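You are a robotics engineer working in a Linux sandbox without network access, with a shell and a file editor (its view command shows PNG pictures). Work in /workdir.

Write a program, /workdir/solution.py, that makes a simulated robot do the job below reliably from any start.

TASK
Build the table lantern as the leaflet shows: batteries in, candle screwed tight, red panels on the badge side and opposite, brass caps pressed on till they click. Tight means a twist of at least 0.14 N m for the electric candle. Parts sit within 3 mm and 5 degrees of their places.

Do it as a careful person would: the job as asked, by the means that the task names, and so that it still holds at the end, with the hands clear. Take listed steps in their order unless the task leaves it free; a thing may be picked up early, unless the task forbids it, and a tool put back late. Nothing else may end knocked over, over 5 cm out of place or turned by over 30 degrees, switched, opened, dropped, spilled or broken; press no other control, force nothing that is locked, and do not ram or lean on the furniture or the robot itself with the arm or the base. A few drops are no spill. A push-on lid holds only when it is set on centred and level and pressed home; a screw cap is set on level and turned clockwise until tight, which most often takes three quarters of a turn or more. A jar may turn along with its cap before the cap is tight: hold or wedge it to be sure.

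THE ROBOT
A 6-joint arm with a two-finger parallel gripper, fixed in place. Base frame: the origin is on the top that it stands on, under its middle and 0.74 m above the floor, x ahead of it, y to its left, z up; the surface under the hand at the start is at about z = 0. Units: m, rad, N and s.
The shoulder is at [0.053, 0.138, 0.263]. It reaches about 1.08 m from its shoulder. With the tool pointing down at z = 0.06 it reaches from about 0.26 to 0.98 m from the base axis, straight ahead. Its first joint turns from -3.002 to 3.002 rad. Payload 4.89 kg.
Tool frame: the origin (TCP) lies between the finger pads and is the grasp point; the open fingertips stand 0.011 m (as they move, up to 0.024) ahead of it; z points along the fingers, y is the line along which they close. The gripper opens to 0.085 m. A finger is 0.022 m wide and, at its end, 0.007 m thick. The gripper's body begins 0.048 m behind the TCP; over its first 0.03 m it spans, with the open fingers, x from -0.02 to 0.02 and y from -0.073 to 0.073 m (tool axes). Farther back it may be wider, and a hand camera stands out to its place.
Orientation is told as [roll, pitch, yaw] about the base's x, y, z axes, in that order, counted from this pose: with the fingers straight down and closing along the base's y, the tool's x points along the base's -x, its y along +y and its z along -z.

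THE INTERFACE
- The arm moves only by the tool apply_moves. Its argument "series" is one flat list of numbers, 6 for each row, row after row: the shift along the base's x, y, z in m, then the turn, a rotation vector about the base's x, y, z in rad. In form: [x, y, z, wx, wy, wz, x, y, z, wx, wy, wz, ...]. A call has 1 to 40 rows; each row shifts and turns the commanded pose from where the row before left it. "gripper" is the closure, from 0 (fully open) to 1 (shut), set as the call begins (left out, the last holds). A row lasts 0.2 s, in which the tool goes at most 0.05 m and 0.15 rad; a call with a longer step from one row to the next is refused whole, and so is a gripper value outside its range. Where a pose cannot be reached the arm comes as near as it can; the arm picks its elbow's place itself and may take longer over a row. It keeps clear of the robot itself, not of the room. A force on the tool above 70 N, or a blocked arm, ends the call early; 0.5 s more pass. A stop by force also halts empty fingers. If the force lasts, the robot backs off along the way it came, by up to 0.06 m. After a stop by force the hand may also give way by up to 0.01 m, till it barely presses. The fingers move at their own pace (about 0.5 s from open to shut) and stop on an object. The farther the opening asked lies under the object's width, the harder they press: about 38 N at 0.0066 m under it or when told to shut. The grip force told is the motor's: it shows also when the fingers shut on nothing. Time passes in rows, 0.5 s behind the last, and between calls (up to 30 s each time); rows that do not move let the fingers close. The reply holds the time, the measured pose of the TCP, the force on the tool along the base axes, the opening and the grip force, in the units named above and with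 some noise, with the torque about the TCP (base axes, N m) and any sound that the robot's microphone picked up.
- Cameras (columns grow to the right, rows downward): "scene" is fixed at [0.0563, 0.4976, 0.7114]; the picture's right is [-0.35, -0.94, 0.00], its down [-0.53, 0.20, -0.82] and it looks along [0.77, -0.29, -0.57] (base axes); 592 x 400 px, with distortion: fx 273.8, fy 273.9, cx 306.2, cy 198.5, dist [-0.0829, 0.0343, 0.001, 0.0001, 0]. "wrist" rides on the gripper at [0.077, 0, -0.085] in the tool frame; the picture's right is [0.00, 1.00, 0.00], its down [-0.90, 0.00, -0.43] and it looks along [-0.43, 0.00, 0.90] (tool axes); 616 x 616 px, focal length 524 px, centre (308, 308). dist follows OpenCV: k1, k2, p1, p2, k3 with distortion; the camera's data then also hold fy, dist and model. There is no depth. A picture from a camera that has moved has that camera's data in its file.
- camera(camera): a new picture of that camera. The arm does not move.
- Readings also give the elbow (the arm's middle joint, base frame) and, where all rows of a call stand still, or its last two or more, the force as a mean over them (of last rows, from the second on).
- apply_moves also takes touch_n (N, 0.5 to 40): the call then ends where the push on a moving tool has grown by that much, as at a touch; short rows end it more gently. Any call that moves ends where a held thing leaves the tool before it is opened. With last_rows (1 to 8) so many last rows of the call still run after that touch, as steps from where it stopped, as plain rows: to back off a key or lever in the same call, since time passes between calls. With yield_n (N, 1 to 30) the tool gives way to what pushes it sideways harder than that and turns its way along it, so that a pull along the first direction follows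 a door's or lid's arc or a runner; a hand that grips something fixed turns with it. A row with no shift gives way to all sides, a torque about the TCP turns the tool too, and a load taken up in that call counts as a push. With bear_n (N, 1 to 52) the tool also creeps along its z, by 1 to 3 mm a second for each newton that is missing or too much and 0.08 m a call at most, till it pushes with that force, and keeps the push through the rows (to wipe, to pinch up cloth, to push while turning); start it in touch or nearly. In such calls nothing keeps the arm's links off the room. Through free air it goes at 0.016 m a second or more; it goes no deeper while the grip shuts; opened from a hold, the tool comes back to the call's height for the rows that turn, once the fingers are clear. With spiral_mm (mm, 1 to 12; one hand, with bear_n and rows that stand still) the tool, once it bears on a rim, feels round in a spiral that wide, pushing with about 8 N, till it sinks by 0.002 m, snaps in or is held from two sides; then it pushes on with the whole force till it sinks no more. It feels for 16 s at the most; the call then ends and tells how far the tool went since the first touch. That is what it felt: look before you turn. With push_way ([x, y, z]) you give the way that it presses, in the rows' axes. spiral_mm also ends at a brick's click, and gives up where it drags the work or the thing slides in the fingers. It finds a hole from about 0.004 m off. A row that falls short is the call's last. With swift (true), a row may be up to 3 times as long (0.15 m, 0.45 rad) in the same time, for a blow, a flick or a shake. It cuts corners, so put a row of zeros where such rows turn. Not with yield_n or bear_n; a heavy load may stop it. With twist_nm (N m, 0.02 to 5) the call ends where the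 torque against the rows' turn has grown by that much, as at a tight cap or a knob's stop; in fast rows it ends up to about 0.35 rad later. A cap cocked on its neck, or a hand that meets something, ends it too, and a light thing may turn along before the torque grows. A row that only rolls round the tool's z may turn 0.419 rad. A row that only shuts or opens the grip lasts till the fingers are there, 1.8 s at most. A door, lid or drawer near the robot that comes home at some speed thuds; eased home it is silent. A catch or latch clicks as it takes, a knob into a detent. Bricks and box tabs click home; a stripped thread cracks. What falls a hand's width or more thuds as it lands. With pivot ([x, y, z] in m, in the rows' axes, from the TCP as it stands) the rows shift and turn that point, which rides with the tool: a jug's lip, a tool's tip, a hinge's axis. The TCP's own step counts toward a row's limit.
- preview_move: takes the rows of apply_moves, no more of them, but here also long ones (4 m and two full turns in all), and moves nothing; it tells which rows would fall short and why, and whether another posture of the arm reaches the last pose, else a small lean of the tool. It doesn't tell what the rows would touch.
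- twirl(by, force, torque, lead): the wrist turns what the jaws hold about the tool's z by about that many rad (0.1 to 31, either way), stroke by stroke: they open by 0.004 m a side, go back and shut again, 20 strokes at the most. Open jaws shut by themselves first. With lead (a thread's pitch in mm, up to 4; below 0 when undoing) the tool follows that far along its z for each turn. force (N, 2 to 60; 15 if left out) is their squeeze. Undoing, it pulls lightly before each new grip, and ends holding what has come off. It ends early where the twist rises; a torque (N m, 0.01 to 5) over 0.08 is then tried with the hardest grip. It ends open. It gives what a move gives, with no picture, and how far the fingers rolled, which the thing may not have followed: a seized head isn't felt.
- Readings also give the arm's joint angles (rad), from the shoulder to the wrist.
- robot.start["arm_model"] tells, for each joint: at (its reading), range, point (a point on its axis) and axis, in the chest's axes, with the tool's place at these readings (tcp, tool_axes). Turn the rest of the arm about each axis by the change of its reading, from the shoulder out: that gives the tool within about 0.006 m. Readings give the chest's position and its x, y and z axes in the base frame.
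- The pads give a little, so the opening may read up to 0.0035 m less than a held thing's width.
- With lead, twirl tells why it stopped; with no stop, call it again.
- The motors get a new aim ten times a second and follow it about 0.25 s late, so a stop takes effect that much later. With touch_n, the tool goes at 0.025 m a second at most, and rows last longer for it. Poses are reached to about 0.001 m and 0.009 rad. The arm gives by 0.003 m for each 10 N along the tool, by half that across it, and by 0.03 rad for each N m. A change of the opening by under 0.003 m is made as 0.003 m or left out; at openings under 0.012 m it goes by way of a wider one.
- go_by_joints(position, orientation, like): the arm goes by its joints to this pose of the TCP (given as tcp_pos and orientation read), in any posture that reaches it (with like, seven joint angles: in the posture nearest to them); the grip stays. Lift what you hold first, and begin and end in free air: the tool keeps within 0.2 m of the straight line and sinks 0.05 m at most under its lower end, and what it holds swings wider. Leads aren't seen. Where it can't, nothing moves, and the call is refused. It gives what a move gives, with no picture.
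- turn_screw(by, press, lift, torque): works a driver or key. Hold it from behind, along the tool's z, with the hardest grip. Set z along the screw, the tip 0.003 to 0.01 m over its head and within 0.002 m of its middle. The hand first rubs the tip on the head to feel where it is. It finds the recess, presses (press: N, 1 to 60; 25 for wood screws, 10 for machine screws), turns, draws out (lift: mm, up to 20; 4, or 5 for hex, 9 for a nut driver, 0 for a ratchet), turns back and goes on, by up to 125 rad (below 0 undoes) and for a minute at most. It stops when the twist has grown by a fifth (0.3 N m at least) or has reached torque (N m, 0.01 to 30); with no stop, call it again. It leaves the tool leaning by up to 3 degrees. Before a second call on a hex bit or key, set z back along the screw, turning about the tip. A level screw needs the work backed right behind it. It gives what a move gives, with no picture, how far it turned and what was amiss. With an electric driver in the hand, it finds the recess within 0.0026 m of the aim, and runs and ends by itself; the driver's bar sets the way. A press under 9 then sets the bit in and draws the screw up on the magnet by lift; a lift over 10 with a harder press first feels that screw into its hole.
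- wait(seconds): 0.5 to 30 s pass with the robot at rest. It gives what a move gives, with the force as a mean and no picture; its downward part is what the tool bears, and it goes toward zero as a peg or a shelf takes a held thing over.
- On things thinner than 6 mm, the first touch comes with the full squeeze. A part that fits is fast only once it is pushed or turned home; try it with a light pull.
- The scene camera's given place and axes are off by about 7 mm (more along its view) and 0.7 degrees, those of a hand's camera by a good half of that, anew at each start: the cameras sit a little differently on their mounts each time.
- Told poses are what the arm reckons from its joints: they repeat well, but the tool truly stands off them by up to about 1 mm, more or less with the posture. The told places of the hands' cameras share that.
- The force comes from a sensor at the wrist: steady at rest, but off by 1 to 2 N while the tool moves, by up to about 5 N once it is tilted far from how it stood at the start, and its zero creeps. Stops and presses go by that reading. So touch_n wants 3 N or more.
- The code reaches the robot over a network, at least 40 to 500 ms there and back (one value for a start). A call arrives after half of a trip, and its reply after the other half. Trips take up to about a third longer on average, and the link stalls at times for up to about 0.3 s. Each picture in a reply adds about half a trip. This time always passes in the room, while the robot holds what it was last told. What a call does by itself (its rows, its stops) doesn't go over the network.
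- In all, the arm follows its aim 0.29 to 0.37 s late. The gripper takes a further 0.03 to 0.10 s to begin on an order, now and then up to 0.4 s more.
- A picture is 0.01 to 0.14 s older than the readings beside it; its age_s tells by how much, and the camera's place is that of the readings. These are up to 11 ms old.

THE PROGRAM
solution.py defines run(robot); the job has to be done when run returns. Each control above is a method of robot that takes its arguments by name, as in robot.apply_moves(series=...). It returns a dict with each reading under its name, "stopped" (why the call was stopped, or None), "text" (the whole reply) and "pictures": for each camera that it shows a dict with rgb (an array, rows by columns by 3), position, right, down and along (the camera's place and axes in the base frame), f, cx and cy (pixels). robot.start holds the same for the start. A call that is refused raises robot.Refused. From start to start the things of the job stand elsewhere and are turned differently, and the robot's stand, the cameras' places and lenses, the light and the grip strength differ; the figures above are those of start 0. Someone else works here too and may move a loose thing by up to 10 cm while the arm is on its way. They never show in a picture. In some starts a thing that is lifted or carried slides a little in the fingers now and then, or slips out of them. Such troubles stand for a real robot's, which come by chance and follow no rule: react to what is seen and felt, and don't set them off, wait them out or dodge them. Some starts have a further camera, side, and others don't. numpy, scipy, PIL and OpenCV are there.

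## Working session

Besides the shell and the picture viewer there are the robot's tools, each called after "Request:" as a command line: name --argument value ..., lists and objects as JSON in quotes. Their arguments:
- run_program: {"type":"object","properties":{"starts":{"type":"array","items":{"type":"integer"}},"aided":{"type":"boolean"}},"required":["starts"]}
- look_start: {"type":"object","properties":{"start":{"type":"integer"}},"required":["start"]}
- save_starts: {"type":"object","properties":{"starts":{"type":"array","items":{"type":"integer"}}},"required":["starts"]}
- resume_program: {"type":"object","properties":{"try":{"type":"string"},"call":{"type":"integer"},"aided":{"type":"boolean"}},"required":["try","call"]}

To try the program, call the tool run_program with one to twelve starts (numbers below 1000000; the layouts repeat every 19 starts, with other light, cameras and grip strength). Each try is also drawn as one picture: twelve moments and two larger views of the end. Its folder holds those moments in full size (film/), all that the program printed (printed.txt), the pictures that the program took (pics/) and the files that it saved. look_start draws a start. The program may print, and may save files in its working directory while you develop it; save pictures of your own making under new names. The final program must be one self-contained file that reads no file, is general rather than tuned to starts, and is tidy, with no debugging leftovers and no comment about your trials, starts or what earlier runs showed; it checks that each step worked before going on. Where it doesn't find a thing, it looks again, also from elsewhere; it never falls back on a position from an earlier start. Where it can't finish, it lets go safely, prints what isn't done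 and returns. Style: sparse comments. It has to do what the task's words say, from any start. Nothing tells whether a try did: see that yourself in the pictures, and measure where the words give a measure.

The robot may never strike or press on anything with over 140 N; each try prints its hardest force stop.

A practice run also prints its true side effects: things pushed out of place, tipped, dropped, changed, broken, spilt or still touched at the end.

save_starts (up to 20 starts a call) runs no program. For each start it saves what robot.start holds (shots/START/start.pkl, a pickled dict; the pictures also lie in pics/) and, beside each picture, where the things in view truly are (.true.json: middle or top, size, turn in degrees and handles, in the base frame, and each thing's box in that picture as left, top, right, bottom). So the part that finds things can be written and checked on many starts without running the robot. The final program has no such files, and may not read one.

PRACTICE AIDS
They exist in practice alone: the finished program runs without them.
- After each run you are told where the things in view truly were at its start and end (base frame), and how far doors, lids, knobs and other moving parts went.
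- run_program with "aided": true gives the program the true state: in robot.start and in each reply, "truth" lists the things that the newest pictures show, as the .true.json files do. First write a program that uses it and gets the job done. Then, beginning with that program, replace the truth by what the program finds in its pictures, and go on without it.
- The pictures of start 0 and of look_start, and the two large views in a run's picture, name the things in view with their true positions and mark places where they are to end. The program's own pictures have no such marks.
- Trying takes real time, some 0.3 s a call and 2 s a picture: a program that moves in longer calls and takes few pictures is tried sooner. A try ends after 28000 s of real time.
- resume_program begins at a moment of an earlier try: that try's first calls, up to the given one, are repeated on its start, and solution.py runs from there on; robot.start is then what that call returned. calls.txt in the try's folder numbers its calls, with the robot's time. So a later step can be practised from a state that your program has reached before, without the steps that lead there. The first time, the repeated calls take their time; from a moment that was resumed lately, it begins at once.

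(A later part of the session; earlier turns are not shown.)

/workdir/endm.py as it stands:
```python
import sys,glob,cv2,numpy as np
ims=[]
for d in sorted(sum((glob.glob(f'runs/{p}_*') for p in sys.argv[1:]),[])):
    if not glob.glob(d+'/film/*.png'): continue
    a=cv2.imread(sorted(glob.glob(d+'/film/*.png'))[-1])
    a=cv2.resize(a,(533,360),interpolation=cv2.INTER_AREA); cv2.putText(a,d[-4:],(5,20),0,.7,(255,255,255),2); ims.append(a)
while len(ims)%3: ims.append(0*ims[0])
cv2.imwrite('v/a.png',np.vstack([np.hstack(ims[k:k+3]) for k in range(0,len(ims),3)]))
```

View /workdir/v/a.png

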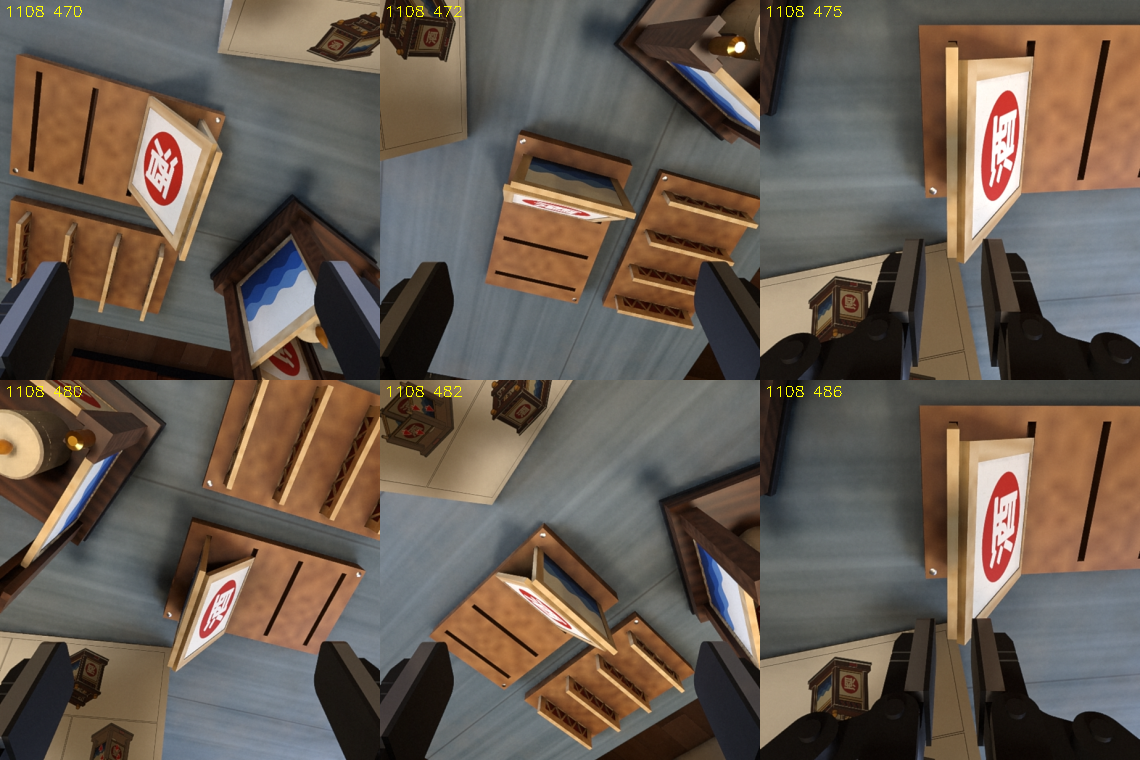

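View /workdir/v/b.png

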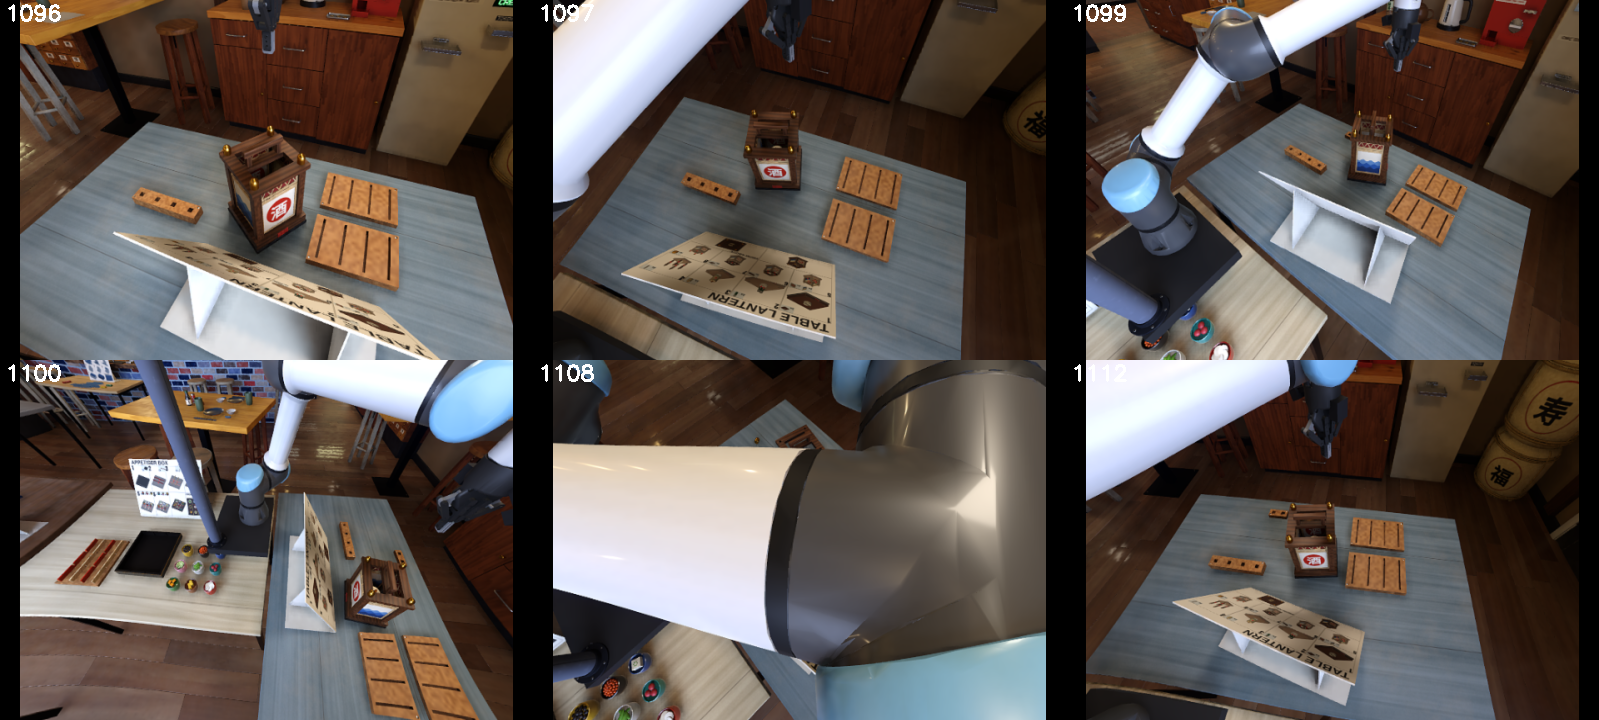

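Request:
run_program --starts '[1101,1102,1103,1104]'

```text
start 1101: the program ran to its end; ended at 1234 s after 494 calls; force stops 0; side effects: none; picture: runs/110_start1101/film.png
truly, at the start (base frame, m): lantern base middle [0.678, -0.339, 0.048], turned 89.0 degrees; lantern battery middle [0.533, -0.09, 0.045], turned 171.0 degrees; lantern battery middle [0.784, -0.379, 0.045], turned -147.0 degrees; grooved post middle [0.59, -0.148, 0.122], turned 90.0 degrees; grooved post middle [0.59, -0.092, 0.122], turned 180.0 degrees; grooved post middle [0.59, -0.038, 0.122], turned 90.0 degrees; grooved post middle [0.59, 0.017, 0.122], turned 0.0 degrees; red paper panel middle [0.63, -0.665, 0.08], turned 180.0 degrees; lattice strip middle [0.795, -0.662, 0.043], turned 180.0 degrees; blue paper panel middle [0.63, -0.61, 0.08], turned -180.0 degrees; lattice strip middle [0.795, -0.607, 0.043], turned 180.0 degrees; red paper panel middle [0.63, -0.555, 0.08], turned 180.0 degrees; lattice strip middle [0.795, -0.552, 0.043], turned 180.0 degrees; blue paper panel middle [0.63, -0.495, 0.08], turned -180.0 degrees; lattice strip middle [0.795, -0.497, 0.043], turned 180.0 degrees; lantern top frame middle [0.711, 0.058, 0.045], turned 103.0 degrees
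truly, at the end (base frame, m): lantern base middle [0.677, -0.339, 0.048], turned 89.0 degrees; grooved post middle [0.734, -0.398, 0.131], turned 89.0 degrees; grooved post middle [0.736, -0.282, 0.131], turned 179.0 degrees; grooved post middle [0.619, -0.396, 0.131], turned -1.0 degrees; grooved post middle [0.62, -0.28, 0.131], turned -91.0 degrees; red paper panel middle [0.735, -0.34, 0.111], turned 89.0 degrees; lattice strip middle [0.677, -0.397, 0.186], turned 179.0 degrees; blue paper panel middle [0.677, -0.397, 0.111], turned -1.0 degrees; lattice strip middle [0.678, -0.281, 0.186], turned 179.0 degrees; red paper panel middle [0.62, -0.339, 0.111], turned -91.0 degrees; lattice strip middle [0.619, -0.338, 0.186], turned -91.0 degrees; blue paper panel middle [0.678, -0.281, 0.111], turned 179.0 degrees; lattice strip middle [0.735, -0.34, 0.186], turned 89.0 degrees; lantern top frame middle [0.677, -0.339, 0.23], turned 89.0 degrees; electric candle middle [0.677, -0.339, 0.103], turned -110.0 degrees; corner cap middle [0.619, -0.396, 0.228], turned -122.0 degrees
the lantern is built

start 1102: the program ran to its end; ended at 1144 s after 462 calls; force stops 0; side effects: none; picture: runs/110_start1102/film.png
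truly, at the start (base frame, m): lantern base middle [0.537, 0.071, 0.028], turned 45.0 degrees; lantern battery middle [0.58, -0.055, 0.025], turned 46.0 degrees; lantern battery middle [0.49, 0.206, 0.025], turned -169.0 degrees; grooved post middle [0.596, 0.256, 0.102], turned 45.0 degrees; grooved post middle [0.635, 0.295, 0.102], turned 135.0 degrees; grooved post middle [0.674, 0.334, 0.102], turned 45.0 degrees; grooved post middle [0.712, 0.373, 0.102], turned -45.0 degrees; red paper panel middle [0.258, -0.138, 0.06], turned 135.0 degrees; lattice strip middle [0.377, -0.253, 0.023], turned 135.0 degrees; blue paper panel middle [0.297, -0.099, 0.06], turned 135.0 degrees; lattice strip middle [0.415, -0.214, 0.023], turned 135.0 degrees; red paper panel middle [0.336, -0.06, 0.06], turned 135.0 degrees; lattice strip middle [0.454, -0.175, 0.023], turned 135.0 degrees; blue paper panel middle [0.378, -0.018, 0.06], turned 135.0 degrees; lattice strip middle [0.493, -0.136, 0.023], turned 135.0 degrees; lantern top frame middle [0.852, 0.232, 0.025], turned -147.0 degrees
truly, at the end (base frame, m): lantern base middle [0.537, 0.071, 0.028], turned 45.0 degrees; lantern battery middle [0.543, 0.076, 0.06], turned 90.0 degrees; lantern battery middle [0.531, 0.065, 0.06], turned -123.0 degrees; grooved post middle [0.455, 0.071, 0.111], turned -45.0 degrees; grooved post middle [0.537, -0.011, 0.111], turned 45.0 degrees; grooved post middle [0.537, 0.153, 0.111], turned -135.0 degrees; grooved post middle [0.619, 0.071, 0.111], turned 135.0 degrees; red paper panel middle [0.496, 0.112, 0.091], turned -135.0 degrees; lattice strip middle [0.496, 0.03, 0.166], turned -45.0 degrees; blue paper panel middle [0.496, 0.03, 0.091], turned -45.0 degrees;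 lattice strip middle [0.496, 0.112, 0.166], turned -135.0 degrees; red paper panel middle [0.578, 0.03, 0.091], turned 45.0 degrees; lattice strip middle [0.578, 0.03, 0.166], turned 45.0 degrees; blue paper panel middle [0.578, 0.111, 0.091], turned 135.0 degrees; lattice strip middle [0.578, 0.111, 0.166], turned 135.0 degrees; lantern top frame middle [0.537, 0.071, 0.21], turned -135.0 degrees
the lantern is built

start 1103: the program ran to its end; ended at 1204 s after 496 calls; force stops 1, the hardest at 119 N; side effects: none; picture: runs/110_start1103/film.png
truly, at the start (base frame, m): lantern base middle [0.68, -0.32, 0.048], turned 90.0 degrees; lantern battery middle [0.893, 0.029, 0.045], turned -117.0 degrees; lantern battery middle [0.862, -0.25, 0.045], turned 68.0 degrees; grooved post middle [0.59, -0.148, 0.122], turned 90.0 degrees; grooved post middle [0.59, -0.092, 0.122], turned 180.0 degrees; grooved post middle [0.59, -0.038, 0.122], turned 90.0 degrees; grooved post middle [0.59, 0.017, 0.122], turned 0.0 degrees; red paper panel middle [0.63, -0.665, 0.08], turned 180.0 degrees; lattice strip middle [0.795, -0.663, 0.043], turned 180.0 degrees; blue paper panel middle [0.63, -0.61, 0.08], turned -180.0 degrees; lattice strip middle [0.795, -0.608, 0.043], turned 180.0 degrees; red paper panel middle [0.63, -0.555, 0.08], turned 180.0 degrees; lattice strip middle [0.795, -0.553, 0.043], turned 180.0 degrees; blue paper panel middle [0.63, -0.495, 0.08], turned -180.0 degrees; lattice strip middle [0.795, -0.498, 0.043], turned 180.0 degrees; lantern top frame middle [0.754, 0.057, 0.045], turned 38.0 degrees
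truly, at the end (base frame, m): lantern base middle [0.679, -0.321, 0.048], turned 93.0 degrees; grooved post middle [0.74, -0.376, 0.131], turned 93.0 degrees; grooved post middle [0.734, -0.26, 0.131], turned -178.0 degrees; grooved post middle [0.624, -0.381, 0.131], turned 3.0 degrees; grooved post middle [0.619, -0.265, 0.131], turned -87.0 degrees; red paper panel middle [0.737, -0.318, 0.111], turned 93.0 degrees; lattice strip middle [0.621, -0.324, 0.186], turned -87.0 degrees; blue paper panel middle [0.682, -0.379, 0.111], turned 2.0 degrees; lattice strip middle [0.737, -0.318, 0.186], turned 93.0 degrees; red paper panel middle [0.621, -0.324, 0.111], turned -87.0 degrees; blue paper panel middle [0.676, -0.263, 0.111], turned -177.0 degrees; lattice strip middle [0.676, -0.263, 0.186], turned -177.0 degrees; lantern top frame middle [0.679, -0.32, 0.23], turned 92.0 degrees; electric candle middle [0.679, -0.321, 0.103], turned -81.0 degrees; corner cap middle [0.74, -0.376, 0.228], turned -102.0 degrees; corner cap middle [0.624, -0.381, 0.228], turned -117.0 degrees
setback: the panel is not where it was
setback: stopped in row 17: the held thing left the tool; the commanded pose is now the measured one
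setback: the cap slipped out of the fingers
the lantern is built

start 1104: the program ran to its end; ended at 1093 s after 463 calls; force stops 0; side effects: none; picture: runs/110_start1104/film.png
truly, at the start (base frame, m): lantern base middle [0.694, -0.346, 0.048], turned -115.0 degrees; lantern battery middle [0.67, -0.207, 0.045], turned 152.0 degrees; lantern battery middle [0.805, -0.176, 0.045], turned -50.0 degrees; grooved post middle [0.59, -0.148, 0.122], turned 90.0 degrees; grooved post middle [0.59, -0.092, 0.122], turned 180.0 degrees; grooved post middle [0.59, -0.038, 0.122], turned 90.0 degrees; grooved post middle [0.59, 0.017, 0.122], turned 0.0 degrees; red paper panel middle [0.63, -0.665, 0.08], turned -180.0 degrees; lattice strip middle [0.795, -0.663, 0.043], turned -180.0 degrees; blue paper panel middle [0.63, -0.61, 0.08], turned -180.0 degrees; lattice strip middle [0.795, -0.608, 0.043], turned -180.0 degrees; red paper panel middle [0.63, -0.555, 0.08], turned -180.0 degrees; lattice strip middle [0.795, -0.553, 0.043], turned -180.0 degrees; blue paper panel middle [0.63, -0.495, 0.08], turned -180.0 degrees; lattice strip middle [0.795, -0.498, 0.043], turned -180.0 degrees; lantern top frame middle [0.811, 0.104, 0.045], turned 74.0 degrees
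truly, at the end (base frame, m): lantern base middle [0.694, -0.346, 0.048], turned -115.0 degrees; lantern battery middle [0.698, -0.338, 0.08], turned 37.0 degrees; lantern battery middle [0.691, -0.354, 0.081], turned -164.0 degrees; grooved post middle [0.723, -0.423, 0.131], turned 65.0 degrees; grooved post middle [0.771, -0.317, 0.131], turned 156.0 degrees; grooved post middle [0.617, -0.375, 0.131], turned -24.0 degrees; grooved post middle [0.665, -0.269, 0.131], turned -115.0 degrees; red paper panel middle [0.747, -0.37, 0.111], turned 65.0 degrees; lattice strip middle [0.641, -0.322, 0.186], turned -115.0 degrees; blue paper panel middle [0.67, -0.398, 0.111], turned -25.0 degrees; lattice strip middle [0.747, -0.37, 0.186], turned 65.0 degrees; red paper panel middle [0.641, -0.322, 0.111], turned -115.0 degrees; lattice strip middle [0.67, -0.398, 0.186], turned -24.0 degrees; blue paper panel middle [0.718, -0.293, 0.111], turned -24.0 degrees; lattice strip middle [0.718, -0.293, 0.186], turned -25.0 degrees; lantern top frame middle [0.694, -0.346, 0.23], turned -115.0 degrees
the lantern is built
```

```bash
cd /workdir && cmp solution.py fin_109.py && cmp solution.py runs/110_start1103/solution.py && echo same; grep -n -E "DEV|truth|open\(|pickle|log\('" solution.py | head; python3 endm.py 110 && cp v/a.png v/b.png; cat runs/110_start1103/printed.txt; grep -v -E "s (apply_moves|camera)$" runs/110_start1103/calls.txt | head; python3 - <<'E'
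import glob,cv2,numpy as np
fs=sorted(glob.glob('runs/110_start1103/pics/*wrist.png'))[-24:]; ims=[]
for f in fs:
    im=cv2.resize(cv2.imread(f),(260,260),interpolation=cv2.INTER_AREA); cv2.putText(im,f[-13:-10],(4,16),0,.5,(0,255,255),1); ims.append(im)
cv2.imwrite('v/a.png',np.vstack([np.hstack(ims[i:i+6]) for i in range(0,24,6)]))
E
```

```text
same
setback: the panel is not where it was
setback: stopped in row 17: the held thing left the tool; the commanded pose is now the measured one
setback: the cap slipped out of the fingers
the lantern is built
```

View /workdir/v/b.png

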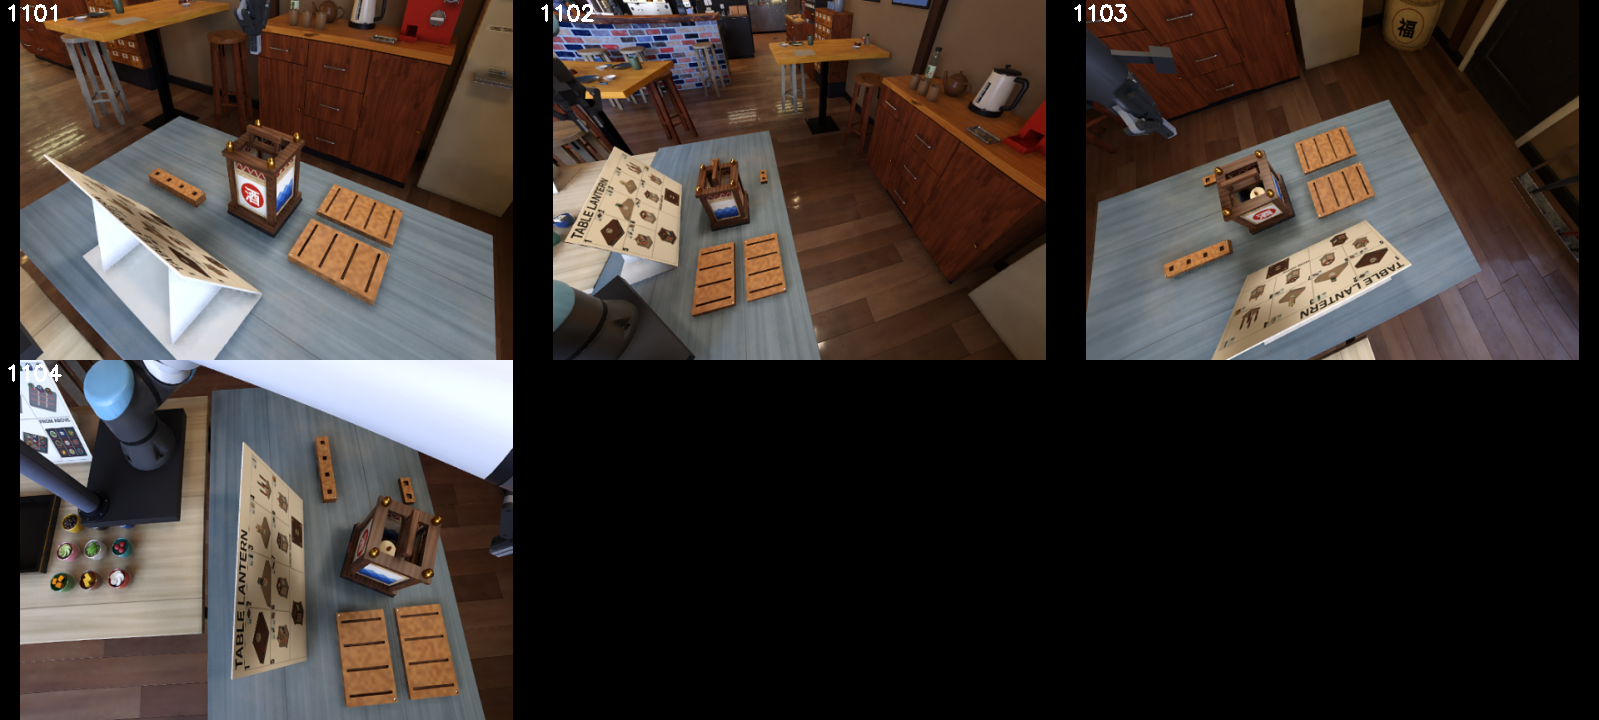

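View /workdir/v/a.png

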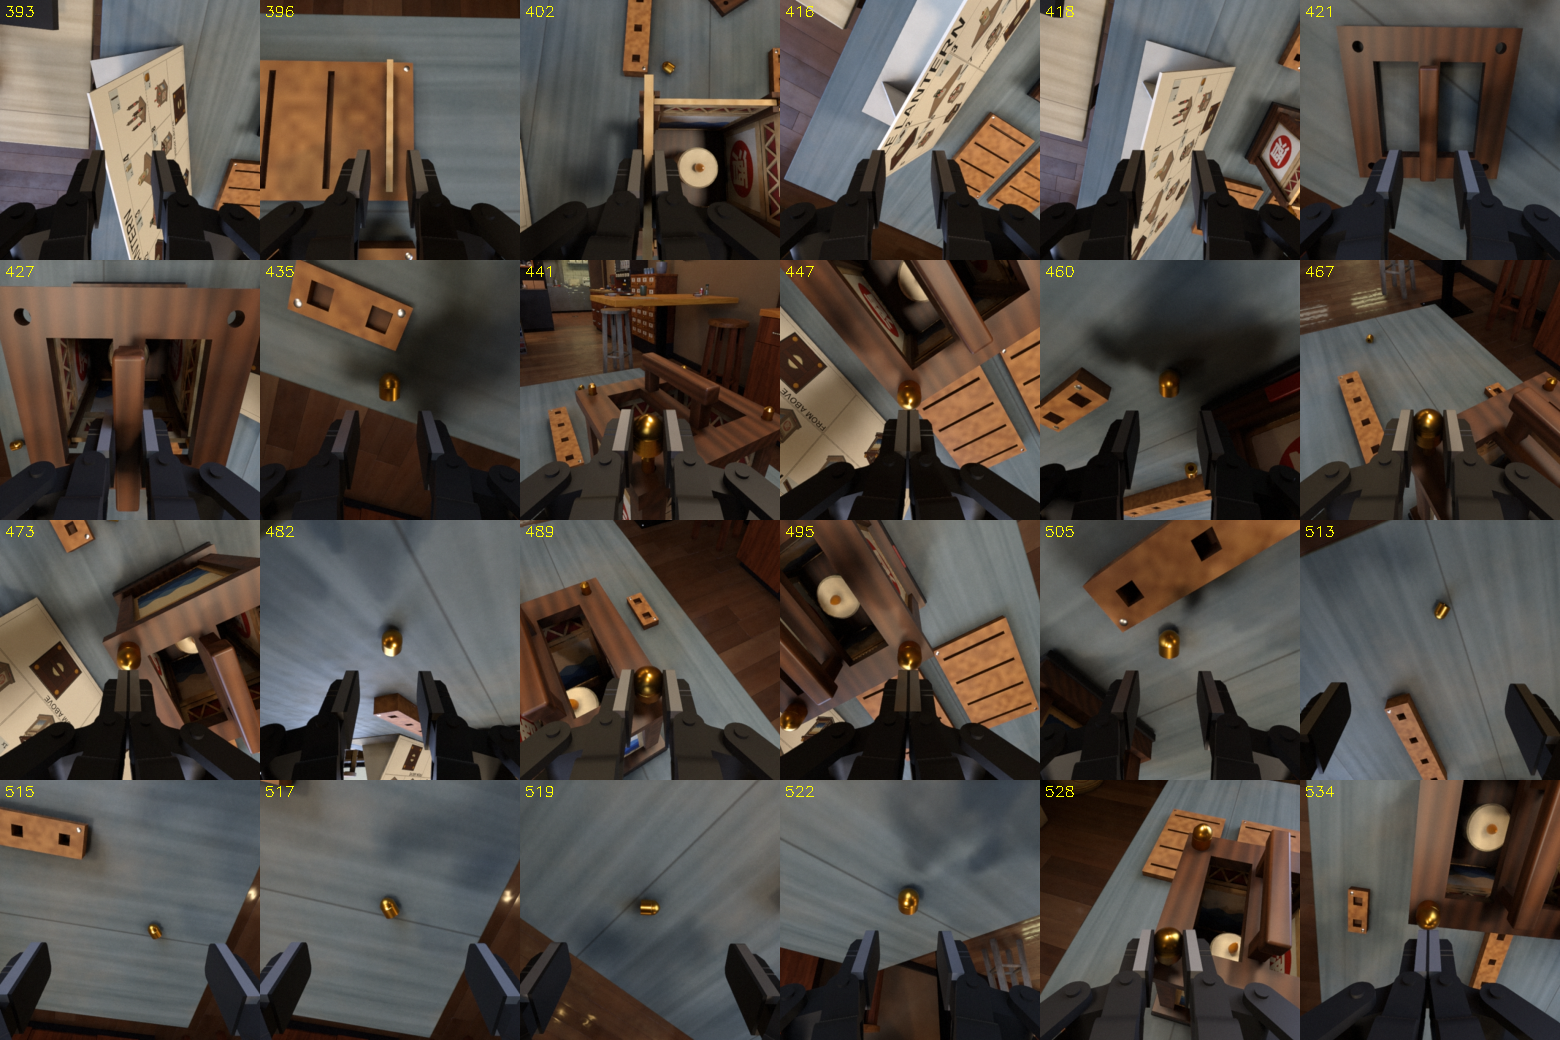

